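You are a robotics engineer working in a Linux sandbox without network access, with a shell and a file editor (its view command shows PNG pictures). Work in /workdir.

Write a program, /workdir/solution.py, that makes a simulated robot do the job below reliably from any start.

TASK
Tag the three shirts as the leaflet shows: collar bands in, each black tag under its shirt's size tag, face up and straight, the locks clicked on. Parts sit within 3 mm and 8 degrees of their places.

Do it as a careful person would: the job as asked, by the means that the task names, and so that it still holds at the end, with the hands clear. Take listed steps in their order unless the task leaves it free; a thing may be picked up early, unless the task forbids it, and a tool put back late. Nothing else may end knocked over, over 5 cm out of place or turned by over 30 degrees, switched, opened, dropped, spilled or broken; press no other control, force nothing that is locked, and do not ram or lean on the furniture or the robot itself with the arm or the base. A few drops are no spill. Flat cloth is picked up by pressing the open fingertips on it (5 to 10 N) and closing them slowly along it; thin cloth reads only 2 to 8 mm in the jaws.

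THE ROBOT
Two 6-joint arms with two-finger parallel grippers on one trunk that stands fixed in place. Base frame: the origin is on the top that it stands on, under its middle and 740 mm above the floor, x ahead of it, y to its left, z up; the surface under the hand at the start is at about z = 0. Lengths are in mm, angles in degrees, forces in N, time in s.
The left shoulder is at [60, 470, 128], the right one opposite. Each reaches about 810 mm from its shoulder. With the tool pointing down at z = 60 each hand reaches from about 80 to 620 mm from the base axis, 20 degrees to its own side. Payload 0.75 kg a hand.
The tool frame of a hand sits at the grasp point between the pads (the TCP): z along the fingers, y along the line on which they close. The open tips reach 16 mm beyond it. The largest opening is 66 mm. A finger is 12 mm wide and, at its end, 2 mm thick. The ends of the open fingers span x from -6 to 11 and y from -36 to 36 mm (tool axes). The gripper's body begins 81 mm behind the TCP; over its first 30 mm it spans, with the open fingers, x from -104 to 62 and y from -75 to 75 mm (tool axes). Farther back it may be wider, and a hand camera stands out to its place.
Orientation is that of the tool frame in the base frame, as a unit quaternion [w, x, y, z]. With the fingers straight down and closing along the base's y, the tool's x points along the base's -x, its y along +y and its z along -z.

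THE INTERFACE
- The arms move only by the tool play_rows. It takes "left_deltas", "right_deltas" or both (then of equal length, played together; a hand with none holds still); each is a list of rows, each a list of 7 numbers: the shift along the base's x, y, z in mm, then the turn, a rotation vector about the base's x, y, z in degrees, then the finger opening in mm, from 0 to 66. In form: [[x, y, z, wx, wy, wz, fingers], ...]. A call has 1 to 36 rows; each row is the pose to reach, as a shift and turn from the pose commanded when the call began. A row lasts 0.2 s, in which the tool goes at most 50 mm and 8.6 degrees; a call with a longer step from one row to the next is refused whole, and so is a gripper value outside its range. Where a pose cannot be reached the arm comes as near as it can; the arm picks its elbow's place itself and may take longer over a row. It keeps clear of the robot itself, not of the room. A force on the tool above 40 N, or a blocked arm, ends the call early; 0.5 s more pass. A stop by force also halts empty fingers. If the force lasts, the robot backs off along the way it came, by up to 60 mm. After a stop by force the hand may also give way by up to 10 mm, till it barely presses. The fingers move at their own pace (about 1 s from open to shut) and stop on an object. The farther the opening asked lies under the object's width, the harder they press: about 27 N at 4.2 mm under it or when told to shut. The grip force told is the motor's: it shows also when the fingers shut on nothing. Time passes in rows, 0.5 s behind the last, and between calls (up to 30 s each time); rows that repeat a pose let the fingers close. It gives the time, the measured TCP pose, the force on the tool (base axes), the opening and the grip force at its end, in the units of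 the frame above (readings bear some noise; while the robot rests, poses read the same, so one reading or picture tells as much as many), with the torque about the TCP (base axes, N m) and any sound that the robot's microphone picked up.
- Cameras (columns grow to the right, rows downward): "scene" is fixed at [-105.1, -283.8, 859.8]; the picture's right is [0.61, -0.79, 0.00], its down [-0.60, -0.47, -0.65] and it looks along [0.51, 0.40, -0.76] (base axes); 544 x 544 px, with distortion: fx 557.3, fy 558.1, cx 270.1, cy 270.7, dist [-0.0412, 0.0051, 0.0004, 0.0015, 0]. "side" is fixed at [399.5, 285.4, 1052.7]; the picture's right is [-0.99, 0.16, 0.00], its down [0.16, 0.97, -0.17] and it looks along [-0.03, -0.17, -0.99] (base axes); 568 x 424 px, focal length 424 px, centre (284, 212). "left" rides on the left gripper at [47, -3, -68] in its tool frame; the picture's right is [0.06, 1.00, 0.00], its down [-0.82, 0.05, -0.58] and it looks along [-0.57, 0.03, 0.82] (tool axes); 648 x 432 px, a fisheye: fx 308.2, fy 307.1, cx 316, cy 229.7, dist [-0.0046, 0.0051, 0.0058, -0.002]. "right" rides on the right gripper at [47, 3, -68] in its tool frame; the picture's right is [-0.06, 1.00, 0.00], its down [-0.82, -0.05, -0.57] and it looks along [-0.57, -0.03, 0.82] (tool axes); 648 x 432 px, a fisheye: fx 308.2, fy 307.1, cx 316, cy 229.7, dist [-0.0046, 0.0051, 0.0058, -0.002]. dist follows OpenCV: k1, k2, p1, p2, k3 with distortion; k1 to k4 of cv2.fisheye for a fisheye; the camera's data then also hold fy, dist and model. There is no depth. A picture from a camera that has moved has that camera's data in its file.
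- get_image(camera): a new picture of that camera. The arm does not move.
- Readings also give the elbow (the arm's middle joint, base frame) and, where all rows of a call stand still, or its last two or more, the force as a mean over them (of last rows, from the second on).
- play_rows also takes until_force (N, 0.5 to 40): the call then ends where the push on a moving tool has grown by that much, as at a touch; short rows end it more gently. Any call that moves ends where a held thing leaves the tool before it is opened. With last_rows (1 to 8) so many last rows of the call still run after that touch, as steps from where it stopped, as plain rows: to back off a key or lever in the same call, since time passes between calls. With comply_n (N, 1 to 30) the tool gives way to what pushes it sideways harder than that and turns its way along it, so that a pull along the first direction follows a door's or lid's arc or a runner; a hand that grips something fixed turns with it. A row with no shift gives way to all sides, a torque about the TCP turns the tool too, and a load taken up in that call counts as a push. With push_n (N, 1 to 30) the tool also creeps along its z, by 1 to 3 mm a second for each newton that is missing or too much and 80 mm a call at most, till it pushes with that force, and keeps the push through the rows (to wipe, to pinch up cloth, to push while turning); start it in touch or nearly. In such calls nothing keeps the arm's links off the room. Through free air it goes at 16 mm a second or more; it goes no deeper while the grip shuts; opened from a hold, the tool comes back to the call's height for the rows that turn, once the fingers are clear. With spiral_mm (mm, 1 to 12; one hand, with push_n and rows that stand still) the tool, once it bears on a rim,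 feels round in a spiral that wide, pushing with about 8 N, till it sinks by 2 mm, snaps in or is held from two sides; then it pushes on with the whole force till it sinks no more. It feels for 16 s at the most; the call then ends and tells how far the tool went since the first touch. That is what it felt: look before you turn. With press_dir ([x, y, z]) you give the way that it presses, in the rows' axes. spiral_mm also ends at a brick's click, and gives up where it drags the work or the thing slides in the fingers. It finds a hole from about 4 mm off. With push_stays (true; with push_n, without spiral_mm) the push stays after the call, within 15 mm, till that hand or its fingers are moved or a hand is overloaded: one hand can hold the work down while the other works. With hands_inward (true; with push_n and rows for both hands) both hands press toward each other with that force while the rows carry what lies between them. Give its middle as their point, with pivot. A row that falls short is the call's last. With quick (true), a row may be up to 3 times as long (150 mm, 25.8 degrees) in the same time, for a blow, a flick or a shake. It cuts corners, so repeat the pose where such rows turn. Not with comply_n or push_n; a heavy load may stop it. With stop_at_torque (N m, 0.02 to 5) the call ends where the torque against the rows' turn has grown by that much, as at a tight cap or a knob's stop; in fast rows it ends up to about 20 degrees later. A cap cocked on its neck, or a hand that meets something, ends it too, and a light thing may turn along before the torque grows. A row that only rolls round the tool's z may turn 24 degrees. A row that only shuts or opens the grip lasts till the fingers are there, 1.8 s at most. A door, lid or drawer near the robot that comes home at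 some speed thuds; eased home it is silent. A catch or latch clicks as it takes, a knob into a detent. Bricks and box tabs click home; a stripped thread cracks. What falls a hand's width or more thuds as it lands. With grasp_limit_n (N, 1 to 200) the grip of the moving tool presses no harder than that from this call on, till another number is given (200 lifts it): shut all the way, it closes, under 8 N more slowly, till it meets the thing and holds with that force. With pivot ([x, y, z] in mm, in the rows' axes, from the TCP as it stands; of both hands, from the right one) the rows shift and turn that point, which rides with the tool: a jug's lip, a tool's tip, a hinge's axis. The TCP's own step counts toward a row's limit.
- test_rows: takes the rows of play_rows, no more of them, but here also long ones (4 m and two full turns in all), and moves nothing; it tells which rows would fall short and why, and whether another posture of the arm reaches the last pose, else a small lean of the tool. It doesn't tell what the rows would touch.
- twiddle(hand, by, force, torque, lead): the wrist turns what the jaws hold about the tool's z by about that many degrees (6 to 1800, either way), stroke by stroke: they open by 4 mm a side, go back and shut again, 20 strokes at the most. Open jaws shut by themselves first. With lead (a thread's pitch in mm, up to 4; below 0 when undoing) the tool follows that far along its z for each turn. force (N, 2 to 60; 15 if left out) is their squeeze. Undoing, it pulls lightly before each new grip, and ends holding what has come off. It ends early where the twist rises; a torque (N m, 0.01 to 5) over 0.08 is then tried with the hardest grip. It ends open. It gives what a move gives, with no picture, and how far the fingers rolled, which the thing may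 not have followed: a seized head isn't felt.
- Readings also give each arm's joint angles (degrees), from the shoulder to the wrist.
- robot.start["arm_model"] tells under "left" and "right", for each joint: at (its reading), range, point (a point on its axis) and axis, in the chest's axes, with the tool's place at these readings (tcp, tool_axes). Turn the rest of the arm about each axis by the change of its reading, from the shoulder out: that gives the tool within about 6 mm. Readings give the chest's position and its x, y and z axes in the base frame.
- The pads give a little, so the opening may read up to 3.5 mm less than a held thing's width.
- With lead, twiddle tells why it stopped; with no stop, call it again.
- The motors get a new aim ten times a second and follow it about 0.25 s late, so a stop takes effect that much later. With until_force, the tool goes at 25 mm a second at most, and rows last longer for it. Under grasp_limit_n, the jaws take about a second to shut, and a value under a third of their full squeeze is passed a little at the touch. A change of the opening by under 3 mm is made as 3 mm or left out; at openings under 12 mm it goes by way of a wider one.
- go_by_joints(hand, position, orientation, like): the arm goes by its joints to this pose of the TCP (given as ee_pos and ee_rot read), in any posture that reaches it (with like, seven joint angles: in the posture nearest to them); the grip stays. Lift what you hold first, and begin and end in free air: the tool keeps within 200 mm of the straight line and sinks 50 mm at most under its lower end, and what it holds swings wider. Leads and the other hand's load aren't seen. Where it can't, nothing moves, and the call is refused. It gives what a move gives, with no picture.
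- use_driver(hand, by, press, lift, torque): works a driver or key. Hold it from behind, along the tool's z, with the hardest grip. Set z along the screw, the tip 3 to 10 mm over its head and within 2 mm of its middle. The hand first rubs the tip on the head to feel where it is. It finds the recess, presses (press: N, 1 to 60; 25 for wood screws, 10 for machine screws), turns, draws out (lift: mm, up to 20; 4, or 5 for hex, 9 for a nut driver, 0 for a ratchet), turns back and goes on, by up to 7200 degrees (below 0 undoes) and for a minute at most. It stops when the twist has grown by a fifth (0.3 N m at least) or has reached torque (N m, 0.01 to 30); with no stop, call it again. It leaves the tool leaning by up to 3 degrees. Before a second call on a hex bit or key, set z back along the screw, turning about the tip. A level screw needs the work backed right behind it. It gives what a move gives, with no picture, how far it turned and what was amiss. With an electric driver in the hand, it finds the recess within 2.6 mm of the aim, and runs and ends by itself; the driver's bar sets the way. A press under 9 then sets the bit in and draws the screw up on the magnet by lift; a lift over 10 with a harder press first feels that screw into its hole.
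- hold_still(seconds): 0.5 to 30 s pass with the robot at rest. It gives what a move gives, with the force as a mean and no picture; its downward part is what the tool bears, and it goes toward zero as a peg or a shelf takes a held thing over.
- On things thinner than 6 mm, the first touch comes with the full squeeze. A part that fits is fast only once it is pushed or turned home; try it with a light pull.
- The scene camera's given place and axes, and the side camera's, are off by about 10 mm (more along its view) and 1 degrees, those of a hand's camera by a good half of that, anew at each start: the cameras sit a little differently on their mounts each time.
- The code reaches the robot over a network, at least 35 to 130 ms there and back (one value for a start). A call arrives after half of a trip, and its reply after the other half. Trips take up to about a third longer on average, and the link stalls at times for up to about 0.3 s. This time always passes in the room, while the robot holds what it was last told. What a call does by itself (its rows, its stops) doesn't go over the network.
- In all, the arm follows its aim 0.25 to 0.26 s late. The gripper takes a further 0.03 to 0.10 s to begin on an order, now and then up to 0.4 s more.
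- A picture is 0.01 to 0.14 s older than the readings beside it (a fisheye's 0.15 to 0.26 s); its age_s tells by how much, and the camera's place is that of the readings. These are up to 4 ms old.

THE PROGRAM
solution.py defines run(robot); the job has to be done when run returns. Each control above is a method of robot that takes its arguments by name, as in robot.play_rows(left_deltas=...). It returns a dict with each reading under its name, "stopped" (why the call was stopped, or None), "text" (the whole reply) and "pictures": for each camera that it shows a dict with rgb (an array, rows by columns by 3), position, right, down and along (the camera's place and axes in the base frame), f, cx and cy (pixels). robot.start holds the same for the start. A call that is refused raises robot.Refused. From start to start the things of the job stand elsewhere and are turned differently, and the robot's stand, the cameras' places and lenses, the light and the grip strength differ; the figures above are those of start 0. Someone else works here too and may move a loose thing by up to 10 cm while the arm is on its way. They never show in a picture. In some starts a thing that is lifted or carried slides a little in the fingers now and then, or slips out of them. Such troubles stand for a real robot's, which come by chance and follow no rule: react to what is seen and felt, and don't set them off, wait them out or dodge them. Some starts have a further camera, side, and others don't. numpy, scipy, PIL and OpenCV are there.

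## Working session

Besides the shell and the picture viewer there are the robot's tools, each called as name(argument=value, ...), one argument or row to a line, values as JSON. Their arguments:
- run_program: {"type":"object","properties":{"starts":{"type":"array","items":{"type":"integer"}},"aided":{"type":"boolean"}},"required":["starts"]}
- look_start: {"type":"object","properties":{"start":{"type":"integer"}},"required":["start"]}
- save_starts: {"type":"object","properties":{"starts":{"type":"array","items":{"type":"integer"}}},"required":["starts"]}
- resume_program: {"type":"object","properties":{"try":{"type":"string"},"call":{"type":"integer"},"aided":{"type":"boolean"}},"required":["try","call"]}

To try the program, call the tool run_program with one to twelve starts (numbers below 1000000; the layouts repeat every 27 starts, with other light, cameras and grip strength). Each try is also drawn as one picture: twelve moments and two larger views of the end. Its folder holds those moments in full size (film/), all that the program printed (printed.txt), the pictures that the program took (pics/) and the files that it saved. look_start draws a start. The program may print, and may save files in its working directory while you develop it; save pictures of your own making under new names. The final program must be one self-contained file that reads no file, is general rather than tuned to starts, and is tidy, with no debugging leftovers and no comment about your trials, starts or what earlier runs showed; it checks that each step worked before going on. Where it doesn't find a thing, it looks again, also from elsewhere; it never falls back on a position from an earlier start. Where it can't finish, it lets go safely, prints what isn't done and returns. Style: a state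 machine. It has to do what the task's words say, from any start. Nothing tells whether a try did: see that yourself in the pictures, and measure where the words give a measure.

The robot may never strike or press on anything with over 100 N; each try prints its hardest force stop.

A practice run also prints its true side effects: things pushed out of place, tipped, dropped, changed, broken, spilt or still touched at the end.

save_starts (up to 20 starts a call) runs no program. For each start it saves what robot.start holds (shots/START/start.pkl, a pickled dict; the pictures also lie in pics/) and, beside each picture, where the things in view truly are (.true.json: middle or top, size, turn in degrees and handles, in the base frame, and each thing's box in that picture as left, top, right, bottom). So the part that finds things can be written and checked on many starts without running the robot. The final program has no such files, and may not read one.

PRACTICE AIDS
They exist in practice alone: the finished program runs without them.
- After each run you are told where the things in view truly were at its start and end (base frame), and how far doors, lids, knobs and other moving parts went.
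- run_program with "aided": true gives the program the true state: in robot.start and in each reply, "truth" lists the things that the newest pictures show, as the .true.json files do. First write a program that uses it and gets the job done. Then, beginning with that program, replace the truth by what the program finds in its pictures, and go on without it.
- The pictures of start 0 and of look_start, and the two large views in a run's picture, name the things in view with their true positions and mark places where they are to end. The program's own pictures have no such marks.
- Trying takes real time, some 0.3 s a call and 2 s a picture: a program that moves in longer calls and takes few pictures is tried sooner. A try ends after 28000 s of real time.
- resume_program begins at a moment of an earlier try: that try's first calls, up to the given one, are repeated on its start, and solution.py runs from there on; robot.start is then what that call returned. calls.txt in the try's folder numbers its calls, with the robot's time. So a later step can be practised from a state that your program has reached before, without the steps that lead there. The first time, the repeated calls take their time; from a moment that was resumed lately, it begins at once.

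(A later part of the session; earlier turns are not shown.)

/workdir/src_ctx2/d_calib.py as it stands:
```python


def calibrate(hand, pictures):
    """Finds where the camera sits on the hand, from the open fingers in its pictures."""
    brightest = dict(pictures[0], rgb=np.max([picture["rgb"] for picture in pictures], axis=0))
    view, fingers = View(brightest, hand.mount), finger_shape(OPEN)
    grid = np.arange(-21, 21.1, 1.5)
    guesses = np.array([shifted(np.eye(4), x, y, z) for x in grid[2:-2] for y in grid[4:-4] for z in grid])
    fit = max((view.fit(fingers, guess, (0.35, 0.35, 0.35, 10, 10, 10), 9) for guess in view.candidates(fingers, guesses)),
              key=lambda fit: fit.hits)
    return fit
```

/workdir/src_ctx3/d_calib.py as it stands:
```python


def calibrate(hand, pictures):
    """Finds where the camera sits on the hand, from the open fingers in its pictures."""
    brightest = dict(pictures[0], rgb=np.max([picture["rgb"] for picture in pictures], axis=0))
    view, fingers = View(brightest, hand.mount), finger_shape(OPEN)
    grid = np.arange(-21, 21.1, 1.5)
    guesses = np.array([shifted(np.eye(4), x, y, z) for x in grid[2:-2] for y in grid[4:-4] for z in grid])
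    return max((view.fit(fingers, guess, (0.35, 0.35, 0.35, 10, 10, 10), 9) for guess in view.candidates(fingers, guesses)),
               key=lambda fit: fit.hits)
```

View /workdir/v/a.png

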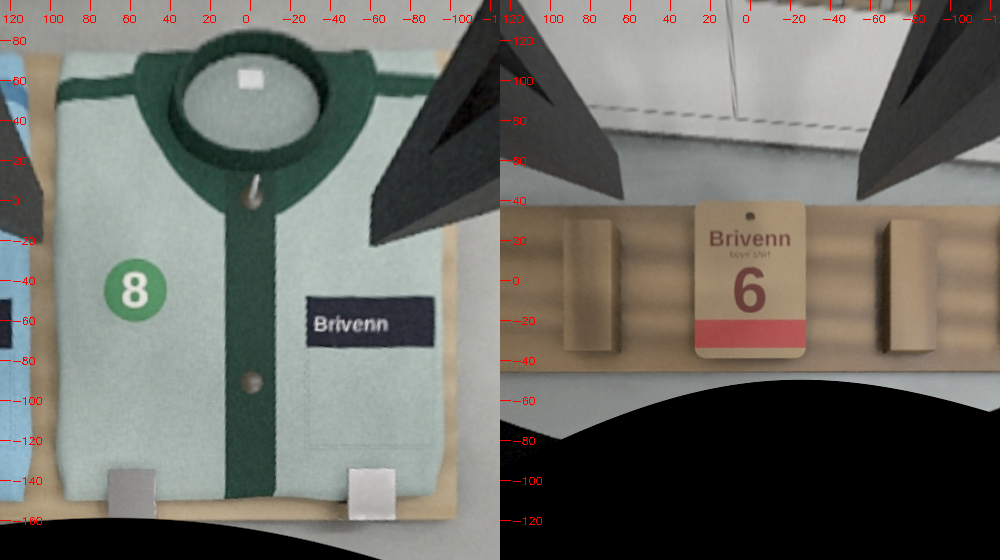

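```bash
cd /workdir && wc -l src/*.py && cat src/a_base.py src/b_arm.py
```

```text
  110 src/a_base.py
  241 src/b_arm.py
  349 src/c_view.py
   54 src/d_calib.py
  100 src/e_parts.py
  413 src/f_job.py
 1267 total
"""Tags three folded shirts: collar bands, black tags, size tags and locks, in the leaflet's order.

Everything is found with the hand cameras, by fitting outlines of known size to the edges in their
pictures. Poses are 4x4 matrices in the base frame (mm). A hand's pose is that of the point between
its fingertips, with x away from its camera, y along the jaws and z up the fingers.
"""
import collections
import itertools
import math

import cv2
import numpy as np
from scipy.optimize import linear_sum_assignment


# ---------------------------------------------------------------- geometry

def turn(vector):
    """Rotation matrix of a rotation vector in radians."""
    return cv2.Rodrigues(np.asarray(vector, float))[0]


def turn_vector(rotation):
    return cv2.Rodrigues(np.ascontiguousarray(rotation))[0].ravel()


def about_y(angle):
    return turn([0, angle, 0])


def about_z(angle):
    return turn([0, 0, angle])


def rigid(position, rotation):
    pose = np.eye(4)
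    pose[:3, :3], pose[:3, 3] = rotation, position
    return pose


def place(x=0.0, y=0.0, z=0.0, yaw=0.0, lean=0.0):
    """A pose turned by yaw, whose downward axis leans forward by lean (degrees)."""
    return rigid([x, y, z], about_z(math.radians(yaw)) @ about_y(-math.radians(lean)))


def shifted(pose, x=0.0, y=0.0, z=0.0):
    return rigid(pose[:3, 3] + [x, y, z], pose[:3, :3])


def at_height(pose, z):
    return shifted(pose, z=z - pose[2, 3])


def variations(xs=(0,), ys=(0,), zs=(0,), rolls=(0,), leans=(0,), yaws=(0,)):
    """Every combination of these shifts (mm) and turns (degrees), as poses."""
    turns = [turn(np.radians([roll, -lean, yaw])) for roll, lean, yaw in itertools.product(rolls, leans, yaws)]
    return np.array([rigid(shift, rotation) for shift in itertools.product(xs, ys, zs) for rotation in turns])


def inverse(pose):
    return rigid(-pose[:3, :3].T @ pose[:3, 3], pose[:3, :3].T)


def carry(pose, points):
    return np.asarray(points, float) @ pose[:3, :3].T + pose[:3, 3]


def yaw_of(pose):
    return math.degrees(math.atan2(-pose[0, 1], pose[1, 1]))


def tilt_of(pose):
    return math.degrees(math.acos(min(1.0, pose[2, 2])))


def levelled(pose):
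    return place(*pose[:3, 3], yaw_of(pose))


def wrap(angle, period=360.0):
    return (angle + period / 2) % period - period / 2


def apart(a, b):
    """Horizontal distance between two poses."""
    return float(np.linalg.norm(a[:2, 3] - b[:2, 3]))


def unit(vectors):
    return vectors / (np.linalg.norm(vectors, axis=-1, keepdims=True) + 1e-12)


def nearest_rotation(matrix):
    u, _, v = np.linalg.svd(matrix)
    return u @ v


def from_quaternion(quaternion):
    w, *axis = quaternion
    return turn(unit(np.array(axis, float)) * 2 * math.atan2(np.linalg.norm(axis), w))


def to_quaternion(rotation):
    vector = turn_vector(rotation)
    half = np.linalg.norm(vector) / 2
    return [math.cos(half), *(unit(vector) * math.sin(half)).tolist()]


class Setback(Exception):
    """A step did not work out; the state machine decides what to try next."""


# ---------------------------------------------------------------- the arms

SHOULDER = {"left": np.array([60.0, 470.0, 128.0]), "right": np.array([60.0, -470.0, 128.0])}
UPPER_ARM, FOREARM, WRIST_TO_TCP = np.array([59.55, 0.0, 300.05]), 300.0, 199.75
TIP_IN_TOOL = rigid([5.0, 0.0, 16.0], np.diag([-1.0, 1.0, -1.0]))
JOINT_LOW = np.radians([-170, -100, 28, -170, 15, -170])
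JOINT_HIGH = np.radians([170, 67, 172, 170, 122, 170])
SAG = np.radians([[0, -0.51, -0.27, 0, 0, 0], [0, -1.81, -0.45, 0, 0, 0]])  # arm drawn in, arm stretched out
FRICTION = np.radians([[0.16, 0.67, 0.46, 0.13, 0.19, 0.14], [0.16, 1.43, 0.24, 0.13, 0.19, 0.14]])
COMPLIANCE = np.radians([0.2, 0.24, 0.12, 0.3, 0.15, 0.0])  # per N m
LEAST_STEP = np.radians([0.04, 0.05, 0.05, 0.08, 0.08, 0.15])
OPEN, REST_ROWS, CRUISE = 66.0, 3, 62.0


def forward(side, joints):
    """The tool pose at these joint angles."""
    upper = about_z(joints[0]) @ about_y(joints[1])
    lower = upper @ about_y(joints[2])
    tool = lower @ about_z(joints[3]) @ about_y(joints[4]) @ about_z(joints[5])
    return rigid(SHOULDER[side] + upper @ UPPER_ARM + lower[:, 2] * FOREARM + tool[:, 2] * WRIST_TO_TCP, tool)


def joints_for(side, tool):
    """Joint angles for a tool pose, elbow up; beyond its reach the arm comes out straight."""
    wrist = tool[:3, 3] - WRIST_TO_TCP * tool[:3, 2] - SHOULDER[side]
    upper, offset = np.linalg.norm(UPPER_ARM), math.atan2(UPPER_ARM[0], UPPER_ARM[2])
    bend = math.acos(np.clip((wrist @ wrist - upper ** 2 - FOREARM ** 2) / (2 * upper * FOREARM), -1, 1))
    waist = math.atan2(wrist[1], wrist[0])
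    shoulder = (math.atan2(math.hypot(wrist[0], wrist[1]), wrist[2]) - offset
                - math.atan2(FOREARM * math.sin(bend), upper + FOREARM * math.cos(bend)))
    rest = (about_z(waist) @ about_y(shoulder + bend + offset)).T @ tool[:3, :3]
    return np.array([waist, shoulder, bend + offset, math.atan2(rest[1, 2], rest[0, 2]),
                     math.acos(np.clip(rest[2, 2], -1, 1)), math.atan2(rest[2, 1], -rest[2, 0])])


class Hand:
    """One arm with its gripper and camera. It learns its joints' friction and its readings' errors."""

    def __init__(self, robot, side):
        self.robot, self.side = robot, side
        self.read(robot.start)
        self.aim = self.tool.copy()
        self.opening, self.heard, self.anchored = OPEN, "", False
        self.trim = np.zeros((2, 6))
        self.offsets = np.zeros(6)
        self.cleared = {}
        self.mount = inverse(self.pose) @ camera_pose(robot.start["pictures"][side])

    def read(self, reply):
        side = self.side
        self.tool = rigid(reply[side + "_ee_pos"], from_quaternion(reply[side + "_ee_rot"]))
        self.joints = joints_for(side, self.tool)
        self.gap = reply[side + "_finger_gap"]
        self.force = np.array(reply[side + "_contact_force"], float)
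        self.reply = reply

    def pose_at(self, joints):
        return forward(self.side, joints + self.offsets) @ TIP_IN_TOOL

    @property
    def pose(self):
        return self.pose_at(self.joints)

    def solve(self, pose):
        return joints_for(self.side, pose @ inverse(TIP_IN_TOOL)) - self.offsets

    def leeway(self, pose):
        """How many degrees the tightest joint has left at this pose."""
        joints = self.solve(pose)
        return math.degrees(min(*(joints - JOINT_LOW), *(JOINT_HIGH - joints)))

    def is_clear(self, pose):
        """Whether the hand keeps off the arm's own foot at this pose, with some room to spare."""
        inward = SHOULDER[self.side][:2] - pose[:2, 3]
        if not 105 < np.linalg.norm(inward) < 200:
            return np.linalg.norm(inward) > 105
        key = pose.round(1).tobytes()
        if key not in self.cleared:
            nearer = shifted(pose, *3 * unit(inward))
            rows = self.rows([self.solve(shifted(nearer, z=100)), self.solve(nearer)])
            self.cleared[key] = "fall short" not in self.robot.test_rows(**rows)["text"]
        return self.cleared[key]

    def reaches(self, pose, leeway):
        """Whether the hand can come down to this pose with so many degrees left in every joint."""
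        return self.leeway(pose) > leeway and self.leeway(shifted(pose, z=35)) > leeway and self.is_clear(pose)

    def rows(self, path):
        aims = [forward(self.side, joints) for joints in path]
        rows = [[*(aim[:3, 3] - self.aim[:3, 3]), *np.degrees(turn_vector(aim[:3, :3] @ self.aim[:3, :3].T)), self.opening]
                for aim in aims]
        return {self.side + "_deltas": np.array(rows).tolist()}

    def play(self, path, **options):
        """Commands the joint angles in path, one row each, with more rows between those that lie far apart."""
        rows = []
        for a, b in zip([joints_for(self.side, self.aim), *path], path):
            step = inverse(forward(self.side, a)) @ forward(self.side, b)
            count = math.ceil(max(np.linalg.norm(step[:3, 3]) / 45, np.linalg.norm(turn_vector(step[:3, :3])) / 0.135, 1))
            rows += [a + (b - a) * k / count for k in range(1, count + 1)]
        for batch in (rows[first:first + 30] for first in range(0, len(rows), 30)):
            self.read(self.robot.play_rows(**self.rows(batch), **options))
            self.heard += self.reply.get("heard") or ""
            if self.reply["stopped"]:
                self.aim, self.anchored = self.tool.copy(), False
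                raise Setback(f"the {self.side} arm was stopped: {self.reply['stopped']}")
            self.aim = forward(self.side, batch[-1])

    def anchor(self, rise):
        """Rises by an absolute command, so that the commanded pose is known exactly."""
        aim = self.within_reach(shifted(self.pose, z=rise))
        aim = forward(self.side, np.clip(self.solve(aim), JOINT_LOW, JOINT_HIGH))
        self.read(self.robot.go_by_joints(hand=self.side, position=aim[:3, 3].tolist(), orientation=to_quaternion(aim[:3, :3]),
                                          like=self.reply[self.side + "_joint angles"]))
        self.aim, self.anchored = aim, True

    def withdraw(self):
        """Rises out of whatever the fingers are among, also after a stop."""
        if not self.anchored:
            self.play([self.solve(self.within_reach(shifted(self.pose, z=rise))) for rise in (4, 8, 14, 20, 26, 26)])
            self.anchor(15)
        if self.pose[2, 3] < CRUISE + 10:
            self.move(self.within_reach(at_height(self.pose, CRUISE + 15)), 10)

    def lead(self, joints, heading):
        """How far the commands must lie ahead of these joint angles, for weight and for friction."""
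        tool = forward(self.side, joints)
        wrist = tool[:3, 3] - WRIST_TO_TCP * tool[:3, 2] - SHOULDER[self.side]
        stretch = (math.hypot(wrist[0], wrist[1]) - 200) / 400
        blend = np.array([1 - stretch, stretch])
        return blend @ SAG + self.trim[0] + heading * (blend @ FRICTION + self.trim[1])

    def follow(self, waypoints, touching=False):
        """Goes through joint angles, leading each joint by its friction, eases off, and learns from where it ends."""
        path, last, heading = [], self.joints, np.zeros(6)
        for joints in waypoints:
            moving = np.abs(joints - last) > LEAST_STEP
            heading = np.where(moving, np.sign(joints - last), heading)
            path = path or [last + self.lead(last, 0.7 * heading)]
            last = np.where(moving, joints, last)
            path.append(last + self.lead(last, heading))
        self.play(path + path[-1:] * REST_ROWS + [last + self.lead(last, 0)] * REST_ROWS)
        if np.linalg.norm(self.tool[:3, 3] - forward(self.side, last)[:3, 3]) > 25:
            self.anchored = False
            raise Setback(f"the {self.side} arm did not get where it was sent")
        if not touching:
            miss = np.clip(last - self.joints, -0.008, 0.008) * (heading != 0)
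            self.trim = 0.95 * self.trim + np.array([0.2 * miss, 0.1 * miss * heading])

    def move(self, goal, step=35.0, touching=False):
        """A direct move that bends round the shoulder, in rows of about step mm."""
        if self.leeway(goal) < -4:
            raise Setback(f"the {self.side} arm cannot reach {np.round(goal[:3, 3])}")
        start, shoulder = self.pose, SHOULDER[self.side]
        ends = np.array([(math.atan2(y, x), math.hypot(x, y), z) for x, y, z in (start[:3, 3] - shoulder, goal[:3, 3] - shoulder)])
        sweep, yaw = np.degrees(self.solve(goal) - self.joints), wrap(yaw_of(goal) - yaw_of(start))
        yaw += 360 * round((sweep[0] - sweep[5] - yaw) / 360)
        rest = turn_vector(start[:3, :3].T @ about_z(-math.radians(yaw)) @ goal[:3, :3])
        count = math.ceil(max(np.linalg.norm((goal - start)[:3, 3]) / step, math.hypot(yaw, np.degrees(np.linalg.norm(rest))) / 7, 1))
        poses = []
        for share in np.arange(1, count + 1) / count:
            bearing, radius, z = ends[0] + share * (ends[1] - ends[0])
            poses.append(rigid(shoulder + about_z(bearing) @ [radius, 0, z],
                               about_z(math.radians(yaw * share)) @ start[:3, :3] @ turn(rest * share)))
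        self.follow([np.clip(self.solve(pose), JOINT_LOW - 0.07, JOINT_HIGH + 0.07) for pose in poses], touching)

    def slopes(self):
        """How far the fingertips move for each joint, in mm per radian."""
        return np.array([(self.pose_at(self.joints + 1e-3 * axis) - self.pose)[:3, 3] for axis in np.eye(6)]).T * 1e3

    def nudge(self, shift):
        """A turn of joints that shifts the fingertips a little: by the wrist, which sticks least, and for height the shoulder."""
        used, change = [3, 4, 1][:len(shift)], np.zeros(6)
        change[used] = np.linalg.solve(self.slopes()[:len(shift), used], shift)
        return change

    def settle(self, goal, within=1.0, step=8.0):
        """Moves, and corrects until the readings put the fingertips within so many mm of the goal."""
        self.move(goal, step)
        gain = 1.0
        for _ in range(5):
            before, miss = self.pose, (goal - self.pose)[:3, 3]
            level = abs(miss[2]) < 1.5 * within
            if level and np.linalg.norm(miss[:2]) < within:
                return
            self.follow([self.joints + gain * self.nudge(miss[:2] if level else miss)])
            gain = gain + 0.5 if np.linalg.norm((self.pose - before)[:3, 3]) < 0.35 else 1.0
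        note("unsettled", (goal - self.pose)[:3, 3])

    def bear_down(self, spot, forces, done):
        """Presses straight down with one force after the other until done(), rubbing round the spot in small circles."""
        joints, loading = self.joints, -COMPLIANCE * self.slopes()[2] / 1000
        circle = [self.nudge(radius * about_z(k * math.pi / 4)[:2, 0]) for k, radius in enumerate([0] + [1.5] * 9 + [0, 0])]
        for force in forces:
            if done():
                break
            joints = joints + 0.6 * self.nudge((spot - self.pose)[:2, 3])
            loaded = joints + self.lead(joints, np.array([0, 1, 0.5, 0, 0, 0])) + loading * force
            self.play([loaded + aside for aside in circle])
            note("bear", force, (self.pose - spot)[:3, 3], self.force, self.heard)
        self.follow([self.joints])
        return done()

    def lower(self, depth):
        """Sinks slowly onto something, by the shoulder and the wrist alone."""
        change = self.nudge([0, 0, -depth])
        self.follow([self.joints + change * share for share in np.linspace(0, 1, math.ceil(depth / 1.5) + 1)[1:]], touching=True)

    def travel(self, goal, hanging=0.0):
        """Goes up until clear of everything on the table, with what hangs below the fingers; across; down to the goal."""
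        height = CRUISE + hanging
        if apart(self.pose, goal) > 30:
            if self.pose[2, 3] < height - 5:
                self.move(self.within_reach(at_height(self.pose, height)), 15)
            if goal[2, 3] < height - 5:
                self.move(self.within_reach(at_height(goal, height)))
        self.move(goal, 35 if goal[2, 3] >= height - 5 else 15)

    def within_reach(self, pose):
        """This pose, drawn toward the shoulder if it lies too far out."""
        inward = 4 * unit(SHOULDER[self.side][:2] - pose[:2, 3])
        while self.solve(pose)[2] < JOINT_LOW[2] and apart(pose, place(*SHOULDER[self.side])) > 200:
            pose = shifted(pose, *inward)
        return pose

    def grip(self, opening, limit=200.0):
        if opening != self.opening:
            self.opening = opening
            self.play([joints_for(self.side, self.aim)] * 3, grasp_limit_n=limit)

    def picture(self):
        return dict(self.robot.get_image(camera=self.side)["pictures"][self.side], joints=self.joints, gap=self.gap)

    def view(self, picture):
        pose = self.pose_at(picture["joints"])
        return View(picture, pose @ self.mount, pose, picture["gap"])

    def look(self):
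        return self.view(self.picture())
```

```bash
cd /workdir && cat src/c_view.py src/d_calib.py
```

```text
# ---------------------------------------------------------------- pictures
HUES = {6: (0.62, 0.20, 0.18), 4: (0.48, 0.39, 0.13), 8: (0.23, 0.48, 0.29), "kraft": (0.42, 0.34, 0.24),
        "blue": (0.23, 0.33, 0.44), "grey": (0.33, 0.34, 0.33)}  # the sizes' colours and others, as shares of red, green, blue


def camera_pose(picture):
    axes = np.array([picture["right"], picture["down"], picture["along"]], float).T
    return rigid(picture["position"], nearest_rotation(axes))


def sample(image, pixels):
    pixels = pixels.astype(np.float32)
    return cv2.remap(image, pixels[..., 0], pixels[..., 1], cv2.INTER_LINEAR, borderMode=cv2.BORDER_CONSTANT)


class View:
    """A hand camera's picture with its lens, its pose and a mask of what the fingers leave free."""

    def __init__(self, picture, pose, hand=None, gap=OPEN):
        self.image = np.asarray(picture["rgb"], np.float32)
        self.pose, self.hand, self.joints = pose, hand, picture.get("joints")
        self.focal = np.array([picture["f"], picture.get("fy", picture["f"])], float)
        self.centre = np.array([picture["cx"], picture["cy"]], float)
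        self.lens = np.array(picture["dist"], float)
        rows, columns = np.indices(self.image.shape[:2])
        self.free = (np.hypot(columns - self.centre[0], rows - self.centre[1]) < 322).astype(np.float32)
        if hand is not None:
            for side in (1, -1):
                self.hide(carry(hand, finger_hull(gap, side)))

    def project(self, points):
        local = carry(inverse(self.pose), points)
        radius = np.hypot(local[..., 0], local[..., 1]) + 1e-9
        angle = np.minimum(np.arctan2(radius, local[..., 2]), 1.5)
        bent = angle * np.polyval([*self.lens[3::-1], 1], angle ** 2)
        return local[..., :2] * (bent / radius)[..., None] * self.focal + self.centre

    def hide_part(self, kind, pose, rim=5):
        for hull in kind.hulls:
            self.hide(carry(pose, hull), rim)

    def hide(self, points, rim=5):
        """Masks the convex hull of these points."""
        hull = cv2.convexHull(np.round(self.project(points)).astype(np.int32))
        cv2.fillConvexPoly(self.free, hull, 0)
        cv2.polylines(self.free, [hull], True, 0, rim)

    def normals(self, points, tangents):
        """Pixels of outline points, and the directions across the outline, to its right."""
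        pixels = self.project(points)
        along = unit(self.project(points + 0.2 * tangents) - pixels)
        return pixels, np.stack([-along[..., 1], along[..., 0]], -1)

    def edges(self, pixels, normals, steps, reach, plain):
        """Seeks an edge within reach of each pixel: a given colour step or, for none, any (if plain, the inner colour's end).

        Returns the offsets along the normals, the edges' contrast, and which pixels were in sight.
        """
        offsets = np.arange(-reach - 4, reach + 4.01, 0.5)
        across = pixels[:, None] + offsets[None, :, None] * normals[:, None]
        along = np.stack([-normals[:, 1], normals[:, 0]], 1)[:, None]
        profile = sum(sample(self.image, across + k * along) for k in (-1.2, 0, 1.2)) / 3
        free = sample(self.free, across) > 0.99
        free, offsets = free[:, 5:-11] & free[:, 11:-5], offsets[8:-8]
        in_sight = free[:, len(offsets) // 2]
        change = profile[:, 10:-6] - profile[:, 6:-10]
        contrast = np.einsum("nsc,nc->ns", change, unit(steps))
        merit = contrast.copy()
        border = ~steps.any(axis=1) & in_sight
        if border.any():
            inner = np.median(profile[border, :4].reshape(-1, 3), axis=0)
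            strange = np.linalg.norm(profile[border] - inner, axis=2) / (0.25 * np.linalg.norm(inner) + 8)
            contrast[border] = np.linalg.norm(change[border], axis=2)
            merit[border] = np.sqrt(contrast[border]) / (1 + plain * ((strange[:, 1:-15] + strange[:, 3:-13]) / 2) ** 4)
        contrast, merit = contrast * free, merit * free * (1 - 0.3 * (offsets / reach) ** 2)
        each, best = np.arange(len(pixels)), np.clip(merit.argmax(1), 1, len(offsets) - 2)
        for _ in range(2):
            climb = (contrast[each, best + 1] > contrast[each, best]).astype(int)
            best = np.clip(best + climb - (contrast[each, best - 1] > contrast[each, best]), 1, len(offsets) - 2)
        low, peak, high = (contrast[each, best + k] for k in (-1, 0, 1))
        found = in_sight & free[each, best - 1] & free[each, best + 1] & (peak >= low) & (peak >= high)
        between = np.clip(0.5 * (low - high) / np.minimum(low - 2 * peak + high, -1e-6), -1, 1)
        return offsets[best] + 0.5 * between, peak * found, in_sight

    def fit(self, shape, guess, spread, reach=10):
        """The pose near guess at which the shape's outline lies on the picture's edges.

        spread: how far guess may be off, about and along its own axes (degrees, mm).
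        """
        stiffness = 1 / np.r_[np.radians(spread[:3]), spread[3:]] ** 2
        pose = guess
        for reach in [r for r in (20, 16, 12, 9, 6, 4, 3) if r <= reach] + [2.5, 2.5]:
            points, tangents, steps = shape.outline(inverse(pose) @ self.pose, reach)
            pixels, normals = self.normals(carry(pose, points), tangents @ pose[:3, :3].T)
            offsets, contrast, in_sight = self.edges(pixels, normals, steps, reach, shape.plain)
            seen = pixels + offsets[:, None] * normals
            for round_ in range(4):
                pixels = self.project(carry(pose, points))
                errors = ((seen - pixels) * normals).sum(1)
                slopes = np.stack([((self.project(carry(pose, points + 0.01 * axis)) - pixels) * normals).sum(1) * 100
                                   for axis in np.eye(3)], 1)
                slopes = np.hstack([np.cross(points, slopes), slopes])
                weights = (contrast > 4) * np.minimum(contrast / 15, 1) / (1 + (errors / max(0.6, reach / (2 + round_))) ** 2) ** 2
                drift = inverse(guess) @ pose
                normal = slopes.T @ (slopes * weights[:, None]) + np.diag(stiffness)
                change = np.linalg.solve(normal, slopes.T @ (weights * errors)
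                                         - stiffness * np.r_[turn_vector(drift[:3, :3]), drift[:3, 3]])
                pose = pose @ rigid(change[3:], turn(change[:3]))
        return Fit(pose, (contrast > 4) & (np.abs(errors) < 1), in_sight, np.linalg.inv(normal))

    def candidates(self, shape, guesses, count=4):
        """The few of many guessed poses at which the shape's outline meets the most edges."""
        points, tangents, steps = shape.outline(inverse(guesses[len(guesses) // 2]) @ self.pose, 12)
        soft = cv2.GaussianBlur(self.image, (0, 0), 1.5)
        scores = []
        for batch in np.array_split(guesses, math.ceil(len(guesses) / 1000)):
            turned = batch[:, :3, :3].transpose(0, 2, 1)
            pixels, normals = self.normals(points @ turned + batch[:, None, :3, 3], tangents @ turned)
            outer, inner = sample(soft, pixels + 3 * normals), sample(soft, pixels - 3 * normals)
            change = (outer - inner) / (np.linalg.norm(outer + inner, axis=2, keepdims=True) + 40)
            merit = np.where(steps.any(axis=1), (change * unit(steps)).sum(2), np.linalg.norm(change, axis=2))
            free = sample(self.free, pixels + 4 * normals) * sample(self.free, pixels - 4 * normals)
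            scores.append((np.clip(merit, -0.1, 0.1) * free).sum(1))
        chosen = []
        for pose in guesses[np.argsort(-np.concatenate(scores))[:400]]:
            if len(chosen) < count and all(np.abs(carry(pose, points) - carry(other, points)).max() > 6 for other in chosen):
                chosen.append(pose)
        return chosen

    def best(self, shape, guesses, spread):
        """The best fit that starts from one of the guessed poses."""
        fits = [self.fit(shape, pose, spread, 9) for pose in self.candidates(shape, guesses)]
        return max(fits, key=lambda fit: fit.hits * fit.share)

    def search(self, shape, guess, spread, span, yaws=(0,)):
        """Fits a shape that lies within span mm of guess, turned by about one of the yaws."""
        grid = 2.5 * np.arange(-(span // 2.5), span // 2.5 + 1)
        return self.best(shape, guess @ variations(grid, grid, yaws=yaws), spread)

    def sweep(self, shape, height, yaws, count, scale=1.5):
        """The poses on a level plane, anywhere in sight, at which the shape's outline meets the most edges."""
        xs, ys = (self.pose[k, 3] + np.arange(low, high, scale) for k, low, high in ((0, -150, 400), (1, -330, 330)))
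        pixels = self.project(np.stack([*np.meshgrid(xs, ys, indexing="ij"), np.full((len(xs), len(ys)), height)], -1))
        top = cv2.GaussianBlur(sample(self.image, pixels), (0, 0), 0.8)
        free = cv2.erode(sample(self.free, pixels), np.ones((5, 5), np.uint8))
        gain = (free / (np.linalg.norm(top, axis=2) + 20) / 4)[..., None]
        along_x, along_y = cv2.Sobel(top, -1, 0, 1) * gain, cv2.Sobel(top, -1, 1, 0) * gain
        margin, merits = 100, {}

        def merit(step, sector):
            if (step, sector) not in merits:
                change = along_x * math.cos(sector * math.pi / 8) + along_y * math.sin(sector * math.pi / 8)
                value = change @ unit(np.float32(step)) if any(step) else np.linalg.norm(change, axis=2)
                merits[step, sector] = np.pad(cv2.dilate(np.clip(value / 0.15, -1, 1), np.ones((3, 3), np.uint8)), margin)
            return merits[step, sector]

        points, tangents, steps = shape.outline(place(z=100), 20)
        scores = np.zeros((len(yaws), len(xs), len(ys)), np.float32)
        for score, yaw in zip(scores, yaws):
            cells = np.round(carry(place(yaw=yaw), points)[:, :2] / scale).astype(int) + margin
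            sectors = np.round((np.degrees(np.arctan2(-tangents[:, 0], tangents[:, 1])) + yaw) / 22.5).astype(int) % 16
            for (i, j), step, sector in zip(cells, steps, sectors):
                score += merit(tuple(step), sector)[i:i + len(xs), j:j + len(ys)]
        best, chosen, room = scores.max(0), [], round(12 / scale)
        for _ in range(count):
            i, j = np.unravel_index(best.argmax(), best.shape)
            chosen.append(place(xs[i], ys[j], height, yaws[scores[:, i, j].argmax()]))
            best[max(i - room, 0):i + room, max(j - room, 0):j + room] = -np.inf
        return chosen

    def hue(self, points):
        """Names the colour at these points; None where most of them are out of sight."""
        pixels = self.project(points)[None]
        free = sample(self.free, pixels)[0] > 0.99
        if free.mean() < 0.25:
            return None
        colour = np.median(sample(self.image, pixels)[0][free], axis=0) + 1
        name = min(HUES, key=lambda name: np.linalg.norm(colour / colour.sum() - HUES[name]))
        return name if name != "grey" else "black" if colour.sum() < 290 else "white"

    def shows(self, shape, pose):
        """Whether the shape's colours are there, as far as they are in sight."""
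        return all(self.hue(carry(pose, points)) in (hue, None) for points, hue in shape.marks)


class Fit:
    """A fitted pose, how many outline points met an edge, their share of those in sight, and its doubt."""

    def __init__(self, pose, hit, in_sight, covariance):
        self.pose, self.hit, self.in_sight, self.covariance = pose, hit, in_sight, covariance
        doubt = np.sqrt(np.diag(covariance))
        self.hits, self.share = int(hit.sum()), hit.sum() / max(in_sight.sum(), 1)
        self.tilt_doubt, self.doubt = math.degrees(max(doubt[:2])), max(doubt[3:])

    def has(self, hits, share):
        return self.hits >= hits and self.share >= share


# ---------------------------------------------------------------- what the things look like

BORDER, LIGHTER, DARKER = np.zeros(3), np.ones(3), -np.ones(3)


def line(start, end, count, step, trim=1.2):
    """Outline points along a line; step is the colour on its right less that on its left, seen from above."""
    start, end = np.array(start, float), np.array(end, float)
    along = unit(end - start)
    return np.linspace(start + trim * along, end - trim * along, count), np.tile(along, (count, 1)), np.tile(step, (count, 1))


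def oval(centre, x_radius, y_radius, count, step, first=0.0, last=360.0):
    angles = np.radians(first + (last - first) * (np.arange(count) + 0.5) / count)
    cos, sin, flat = np.cos(angles), np.sin(angles), np.zeros(count)
    return (centre + np.stack([x_radius * cos, y_radius * sin, flat], 1),
            unit(np.stack([-x_radius * sin, y_radius * cos, flat], 1)) * np.sign(last - first), np.tile(step, (count, 1)))


def join(parts):
    return tuple(np.vstack(column).astype(float) for column in zip(*parts))


def box(x0, x1, y0, y1, z, x_count, y_count, step, trim=1.5):
    corners = [(x0, y0, z), (x1, y0, z), (x1, y1, z), (x0, y1, z), (x0, y0, z)]
    return join(line(a, b, count, step, trim) for a, b, count in zip(corners, corners[1:], (x_count, y_count) * 2))


class Shape:
    """A thing's outline (bold edges, and fine ones that count only in a narrow search) and its patches of colour."""
    plain = True

    def __init__(self, bold, fine=(), marks=()):
        self.bold, self.whole, self.marks = join(bold), join([*bold, *fine]), marks

    def outline(self, camera, reach):
        return self.whole if reach <= 3 else self.bold


def finger_hull(gap, side):
    """Points around one finger, in the hand's frame."""
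    corners = [(-5, 0, 0), (5, 0, 0), (-5, 2.3, 0), (5, 2.3, 0), (13, 2.3, 22), (22.3, 4.6, 46), (34, 7.5, 76),
               (-9.6, 13.5, 26), (-14, 25, 50), (-20, 45, 70), (20, 60, 70), (-20, 25, 70)]
    return np.array([(x, side * (gap / 2 + y), z) for x, y, z in corners])


def finger_shape(gap):
    parts = []
    for side in (1, -1):
        outer = [(-9.66, 13.45, 26), (-4.54, 2.0, 0)]
        inner = [(-5, 0, 0), (5, 0, 0), (22.35, 4.64, 46)]
        for start, end, count in ((*outer, 16), (*inner[:2], 8), (*inner[1:], 24)):
            ends = [(x, side * (gap / 2 + y), z) for x, y, z in (start, end)]
            parts.append(line(*ends[::side], count, LIGHTER, 1.5))
    return Shape(parts)


CLOTH = {6: (110, 125, 155), 4: (110, 175, 215), 8: (160, 190, 170)}
TRIM = {6: (20, 20, 50), 4: (50, 110, 160), 8: (15, 50, 35)}
SIZE_COLOUR = {6: (205, 55, 50), 4: (230, 185, 35), 8: (55, 150, 75)}
KRAFT, STICKER = np.array([190.0, 155.0, 105.0]), (-44.96, 57.45, 0.2)
SHIRT_TOP, PIN_HEIGHT, SHIRT_PITCH, COLLAR_AHEAD = 22.5, 16.5, 212.0, 45.7
TAG_WIDTH, TAG_HEAD, TAG_LENGTH = 55.0, 8.0, {"black": 90.0, 8: 82.0, 6: 78.0, 4: 74.0}


def shirt_shape(size):
    """Origin at the foot of the pin, x toward the collar."""
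    cloth = np.array(CLOTH[size], float)
    trim, across, flaps = cloth - TRIM[size], np.linspace(16, 55, 20), []
    for side, knots in ((1, (-5.5, 5.35, 21.17, 44.4)), (-1, (-6.02, 3.48, 16.12, 34.33))):
        curve = np.polyfit((16, 29, 42, 55), knots, 3)
        points = np.stack([np.polyval(curve, across), side * across, -0.25 - 0.7 * ((across - 16) / 40) ** 2], 1)
        flaps.append((points, -side * unit(np.gradient(points, axis=0)), np.tile(trim, (20, 1))))
    stripes = [line(start, end, 8, trim, 0) for start, end in (
        ((50.75, 88, -1.5), (51.97, 66, -0.45)), ((63.12, 66, -0.45), (61.31, 88, -1.5)),
        ((53.94, -66, -1.75), (53.28, -88, -2.15)), ((64.22, -88, -2.15), (65.31, -66, -1.75)))]
    return Shape([oval(STICKER, 15.77, 15.77, 32, cloth - SIZE_COLOUR[size]),
                  box(-73.22, -47.97, -93.0, -28.23, -0.9, 6, 14, cloth - (15, 15, 25)),
                  line((-125, -12.66, 0), (-12, -12.66, 0), 24, trim), line((-12, 12.66, 0), (-125, 12.66, 0), 24, trim),
                  box(55.76, 65.19, -6.15, 6.15, 0.5, 3, 4, DARKER), *flaps, *stripes])


def tag_shape(kind):
    """Origin at the hole, in the printed face, x from the foot to the head."""
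    half, head, foot, corner = TAG_WIDTH / 2, TAG_HEAD, TAG_HEAD - TAG_LENGTH[kind], 5.5
    stripe = 0 if kind == "black" else 14
    parts = [line((foot + corner + stripe, -half, 0), (head - corner, -half, 0), 20, BORDER),
             line((head, corner - half, 0), (head, half - corner, 0), 12, BORDER),
             line((head - corner, half, 0), (foot + corner + stripe, half, 0), 20, BORDER),
             line((foot, half - corner, 0), (foot, corner - half, 0), 12, BORDER)]
    for x, y, first in ((head - corner, corner - half, -90), (head - corner, half - corner, 0),
                        (foot + corner, half - corner, 90), (foot + corner, corner - half, 180)):
        parts.append(oval((x, y, 0), corner, corner, 2, BORDER, first, first + 90))
    if stripe:
        parts.append(box(foot + 5, foot + 19, -half, half, 0, 0, 12, KRAFT - SIZE_COLOUR[kind], 3))
    marks = [(line((x, -22, 0), (x, 22, 0), 12, BORDER)[0], hue) for x, hue in ((foot + 12, kind), (-4, "kraft" if stripe else kind))]
    return Shape(parts, [oval((0, 0, 0), 2.15, 2.15, 10, BORDER, 360, 0)], marks)


SHIRTS = {size: shirt_shape(size) for size in CLOTH}
TAGS = {kind: tag_shape(kind) for kind in TAG_LENGTH}


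BAND_HEIGHT, BAND_RADII, BAND_WALL = 20.0, np.array([25.3, 32.5]), 0.8
LOCK_HEIGHT, LOCK_RADIUS = 14.0, 6.5


class BandShape:
    """A band's bright rim, which looks thicker from afar, and its foot; origin in the middle of the rim."""
    marks, plain = (), True

    def __init__(self, in_collar):
        self.in_collar = in_collar

    def outline(self, camera, reach):
        half = math.hypot(BAND_WALL, np.linalg.norm(camera[:3, 3]) / 140) / 2
        parts = [oval((0, 0, 0), *(BAND_RADII + half), 48, DARKER), oval((0, 0, 0), *(BAND_RADII - half), 48, DARKER, 360, 0)]
        if reach <= 6:
            x, y = camera[:2, 3] / BAND_RADII
            facing, foot = math.degrees(math.atan2(y, x)), (0, 0, -BAND_HEIGHT)
            parts.append(oval(foot, *(BAND_RADII - BAND_WALL / 2), 20, BORDER, facing + 235, facing + 125))
            if not self.in_collar and math.hypot(x, y) > 1.2:
                wide = math.degrees(math.acos(1 / math.hypot(x, y))) - 12
                parts.append(oval(foot, *(BAND_RADII + BAND_WALL / 2), 20, BORDER, facing - wide, facing + wide))
        return join(parts)


class LockShape:
    """A white cylinder's silhouette; origin in the middle of its top, which is its brightest part unless shaded."""
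    marks = [(oval((0, 0, 0), radius, radius, 10, BORDER)[0], "white") for radius in (1.0, 4.3)]

    def __init__(self, shaded):
        self.plain = not shaded

    def outline(self, camera, reach):
        top, foot, radius = np.zeros(3), np.array([0, 0, -LOCK_HEIGHT]), LOCK_RADIUS
        if reach > 12:
            return oval(top, radius, radius, 24, DARKER)
        x, y = camera[:2, 3]
        facing = math.degrees(math.atan2(y, x))
        half = math.degrees(math.acos(min(0.95, radius / (math.hypot(x, y) + 1e-6))))
        left, right = (radius * np.array([math.cos(a), math.sin(a), 0]) for a in np.radians([facing - half, facing + half]))
        parts = [oval(top, radius, radius, 20, BORDER, facing + half, facing + 360 - half),
                 line(left, left + foot, 4, BORDER, 2), line(right + foot, right, 4, BORDER, 2),
                 oval(foot, radius, radius, 12, BORDER, facing - half, facing + half)]
        return join(parts + [oval(top, radius, radius, 10, DARKER, facing - half, facing + half)] * self.plain)


BAND, SEATED_BAND, LOCK, HELD_LOCK = BandShape(False), BandShape(True), LockShape(False), LockShape(True)


# ---------------------------------------------------------------- calibration

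OFFSET_SPREAD = np.radians([1.2, 0.5, 0.5, 2.3, 1.4, 2.8])
MOVE_SPREAD = np.r_[np.radians([0.25, 0.25, 0.25]), 1.0, 1.0, 1.0]


def find_fingers(hand, pictures):
    """Fits the open fingers in the hand's pictures, which tells how the camera sits on the hand."""
    brightest = dict(pictures[0], rgb=np.max([picture["rgb"] for picture in pictures], axis=0))
    grid = np.arange(-21, 21.1, 1.5)
    guesses = variations(grid[2:-2], grid[4:-4], grid)
    return View(brightest, hand.mount).best(finger_shape(OPEN), guesses, (0.35, 0.35, 0.35, 10, 10, 10))


class OffsetFilter:
    """A Kalman filter for the errors of both arms' joint readings, fed by looks at the shirts, which lie level."""

    def __init__(self, hands):
        self.hands = list(hands)
        self.values = np.zeros(12 + 3 * len(SHIRTS))  # the offsets of each arm, then x, y and yaw of each shirt
        self.covariance = np.diag(np.r_[OFFSET_SPREAD, OFFSET_SPREAD, np.zeros(3 * len(SHIRTS))] ** 2)

    def learn(self, hand, view, size, fit):
        """Takes in a shirt's fit; returns the shirt's pose as seen, by the corrected readings."""
        arm, shirt = 6 * self.hands.index(hand) + np.arange(6), 12 + 3 * list(SHIRTS).index(size) + np.arange(3)
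        seen = inverse(view.hand) @ fit.pose

        def miss(values):
            x, y, yaw = values[shirt]
            pose = inverse(place(x, y, SHIRT_TOP, yaw)) @ forward(hand.side, view.joints + values[arm]) @ TIP_IN_TOOL @ seen
            return np.r_[turn_vector(pose[:3, :3]), pose[:3, 3]]

        def linearised():
            error = miss(self.values)
            slopes = np.stack([(miss(self.values + 1e-4 * axis) - error) / 1e-4 for axis in np.eye(len(self.values))], 1)
            return error, slopes, np.linalg.inv(slopes @ self.covariance @ slopes.T + fit.covariance + np.diag(MOVE_SPREAD ** 2))

        error, slopes, weight = linearised()
        if error @ weight @ error > 30:  # the shirt is new, or has been moved
            pose = hand.pose_at(view.joints) @ seen
            self.values[shirt] = *pose[:2, 3], yaw_of(pose)
            self.covariance[shirt, :] = self.covariance[:, shirt] = 0
            self.covariance[shirt, shirt] = 100 ** 2
            error, slopes, weight = linearised()
        note("filter", round(error @ weight @ error, 1))
        if error @ weight @ error < 30:
            gain = self.covariance @ slopes.T @ weight
            self.values -= gain @ error
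            self.covariance -= gain @ slopes @ self.covariance
            for k, each in enumerate(self.hands):
                each.offsets = self.values[6 * k:6 * k + 6].copy()
        return hand.pose_at(view.joints) @ seen
```

```bash
cd /workdir && cat src/e_parts.py
```

```text
# ---------------------------------------------------------------- how the parts are held and where they go

class Band:
    """Pinched by its wall, so that it stays round."""
    name, shape, held_shape, seated_shape = "collar band", BAND, BAND, SEATED_BAND
    rest, turns = BAND_HEIGHT, (0, 180)
    yaws, plainly, held_plainly = range(-90, 90, 15), (50, 0.7), (30, 0.6)
    opening, squeeze, gaps, headroom = 16.0, 5.0, (1.0, 5.0), 12.0
    loose, slide, seated = (3, 3, 8, 8, 8, 8), (4, 4, 6, 3, 3, 3), (3, 3, 8, 8, 8, 8)
    slides = variations((-6, -3, 0, 3, 6), zs=(-6, -3, 0, 3), leans=range(-30, 31, 6), yaws=range(-30, 31, 6))
    hulls = [np.vstack([oval((0, 0, z), *BAND_RADII, 2, BORDER, angle - 10, angle + 30)[0] for z in (0, -BAND_HEIGHT)])
             for angle in range(0, 360, 20)]
    seat = place(COLLAR_AHEAD, 0, 19.5)
    stopovers = [place(x, y, 19.0) for x in (-60, -95) for y in (55, -55)]

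    def grips(self, overhanging):
        for skew, yaw, lean, side in itertools.product((0, 20), (0, 20, -20, 40, -40), (10, 20, 0, -10, -20, -30), (1, -1)):
            normal = side * about_z(math.radians(yaw - side * skew))[:2, 1]
            if not skew or (abs(yaw) < 30 and lean < -15):
                yield place(*(BAND_RADII * unit(BAND_RADII * normal)), -6, yaw, lean)

    def sits(self, error):
        return np.linalg.norm(error[:2, 3]) < 2.5 and error[2, 3] < 2.5 and tilt_of(error) < 4 and abs(wrap(yaw_of(error), 180)) < 6


class Tag:
    """Held by its long edges, gently."""
    rest, turns = 14.5, (0,)
    yaws, plainly, held_plainly = range(-12, 13, 4), (50, 0.7), (30, 0.6)
    opening, squeeze, gaps, headroom = OPEN, 4.0, (52.0, 56.5), 8.0
    loose, slide, seated = (3, 3, 3, 8, 8, 8), (3, 4, 3, 3, 3, 3), (3, 3, 3, 8, 8, 8)
    slides = variations(range(-15, 16, 3), zs=(-4, -2, 0, 2, 4), leans=range(-32, 33, 4), yaws=(-4, 0, 4))

    def __init__(self, size):
        self.name = "black tag" if size == "black" else f"size {size} tag"
        self.shape = self.held_shape = self.seated_shape = TAGS[size]
        self.foot = TAG_HEAD - TAG_LENGTH[size]
        self.middle = (self.foot + TAG_HEAD) / 2
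        self.hulls = [[(x, y * TAG_WIDTH / 2, 0) for x in (TAG_HEAD, self.foot) for y in (1, -1)]]
        self.seat = place(z=2.8 if size == "black" else 3.8)
        self.stopovers = [place(-136 - self.middle, 0, 2.8)]

    def grips(self, overhanging):
        if overhanging:
            return [place(self.foot + 13, 0, -4, 0, lean) for lean in (10, 16, 4)]
        return [place(self.middle - back, 0, -4, 0, lean) for back, lean in ((0, 16), (0, 22), (0, 27), (12, 27), (22, 27))]

    def sits(self, error):
        return np.linalg.norm(error[:2, 3]) < 3 and error[2, 3] < 3 and tilt_of(error) < 5 and abs(yaw_of(error)) < 4


class Lock:
    """Gripped hard, to be pressed home."""
    name, shape, held_shape, seated_shape = "lock", LOCK, HELD_LOCK, LOCK
    rest, turns = 19.0, (0, 20, -20, 40, -40)
    yaws, plainly, held_plainly = (0,), (34, 0.7), (8, 0.45)
    opening, squeeze, gaps, headroom = 34.0, 200.0, (9.0, 14.0), 10.0
    loose, slide, seated = (0.5, 0.5, 0.1, 8, 8, 2), (1, 2, 0.1, 3, 1, 2), (0.1, 0.1, 0.1, 0.4, 0.4, 3)
    slides = variations(range(-6, 7, 2), zs=range(-6, 7, 2), leans=(-10, 0, 10))
    hulls = [np.vstack([oval((0, 0, z), LOCK_RADIUS, LOCK_RADIUS, 12, BORDER)[0] for z in (0, -LOCK_HEIGHT)])]
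    seat = place(z=19.5)
    stopovers = [place(x, y, 13.0) for x in (-60, -100) for y in (-58, 58)]

    def grips(self, overhanging):
        return [place(0, 0, -9, 0, lean) for lean in (16, 22, 28)]

    def sits(self, error):
        return np.linalg.norm(error[:2, 3]) < 1.5 and error[2, 3] < 5


BANDS, BLACK_TAGS, LOCKS = Band(), Tag("black"), Lock()
SIZE_TAGS = {size: Tag(size) for size in SHIRTS}
STEPS = [dict.fromkeys(SHIRTS, BANDS), dict.fromkeys(SHIRTS, BLACK_TAGS), SIZE_TAGS, dict.fromkeys(SHIRTS, LOCKS)]


class Shirt:
    """A shirt, where it was last seen, and the kinds of part that are in place on it."""

    def __init__(self, size):
        self.size, self.shape, self.pose, self.wears = size, SHIRTS[size], None, []

    def bears(self, pose):
        x, y = (inverse(self.pose) @ pose)[:2, 3]
        return -151 < x < 74 and abs(y) < 95


class Part:
    """A loose part, where it was last seen, and the shirt on which it was set down, if any."""

    def __init__(self, kind, pose, shirt=None):
        self.kind, self.pose, self.shirt, self.clicked = kind, pose, shirt, False


class Leg:
    """One carry by one hand: from where a part lies to its seat on a shirt, or to a stopover there."""

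    def __init__(self, hand, grip, turned, shirt, spot, final):
        self.hand, self.grip, self.turned, self.shirt, self.spot, self.final = hand, grip, turned, shirt, spot, final
```

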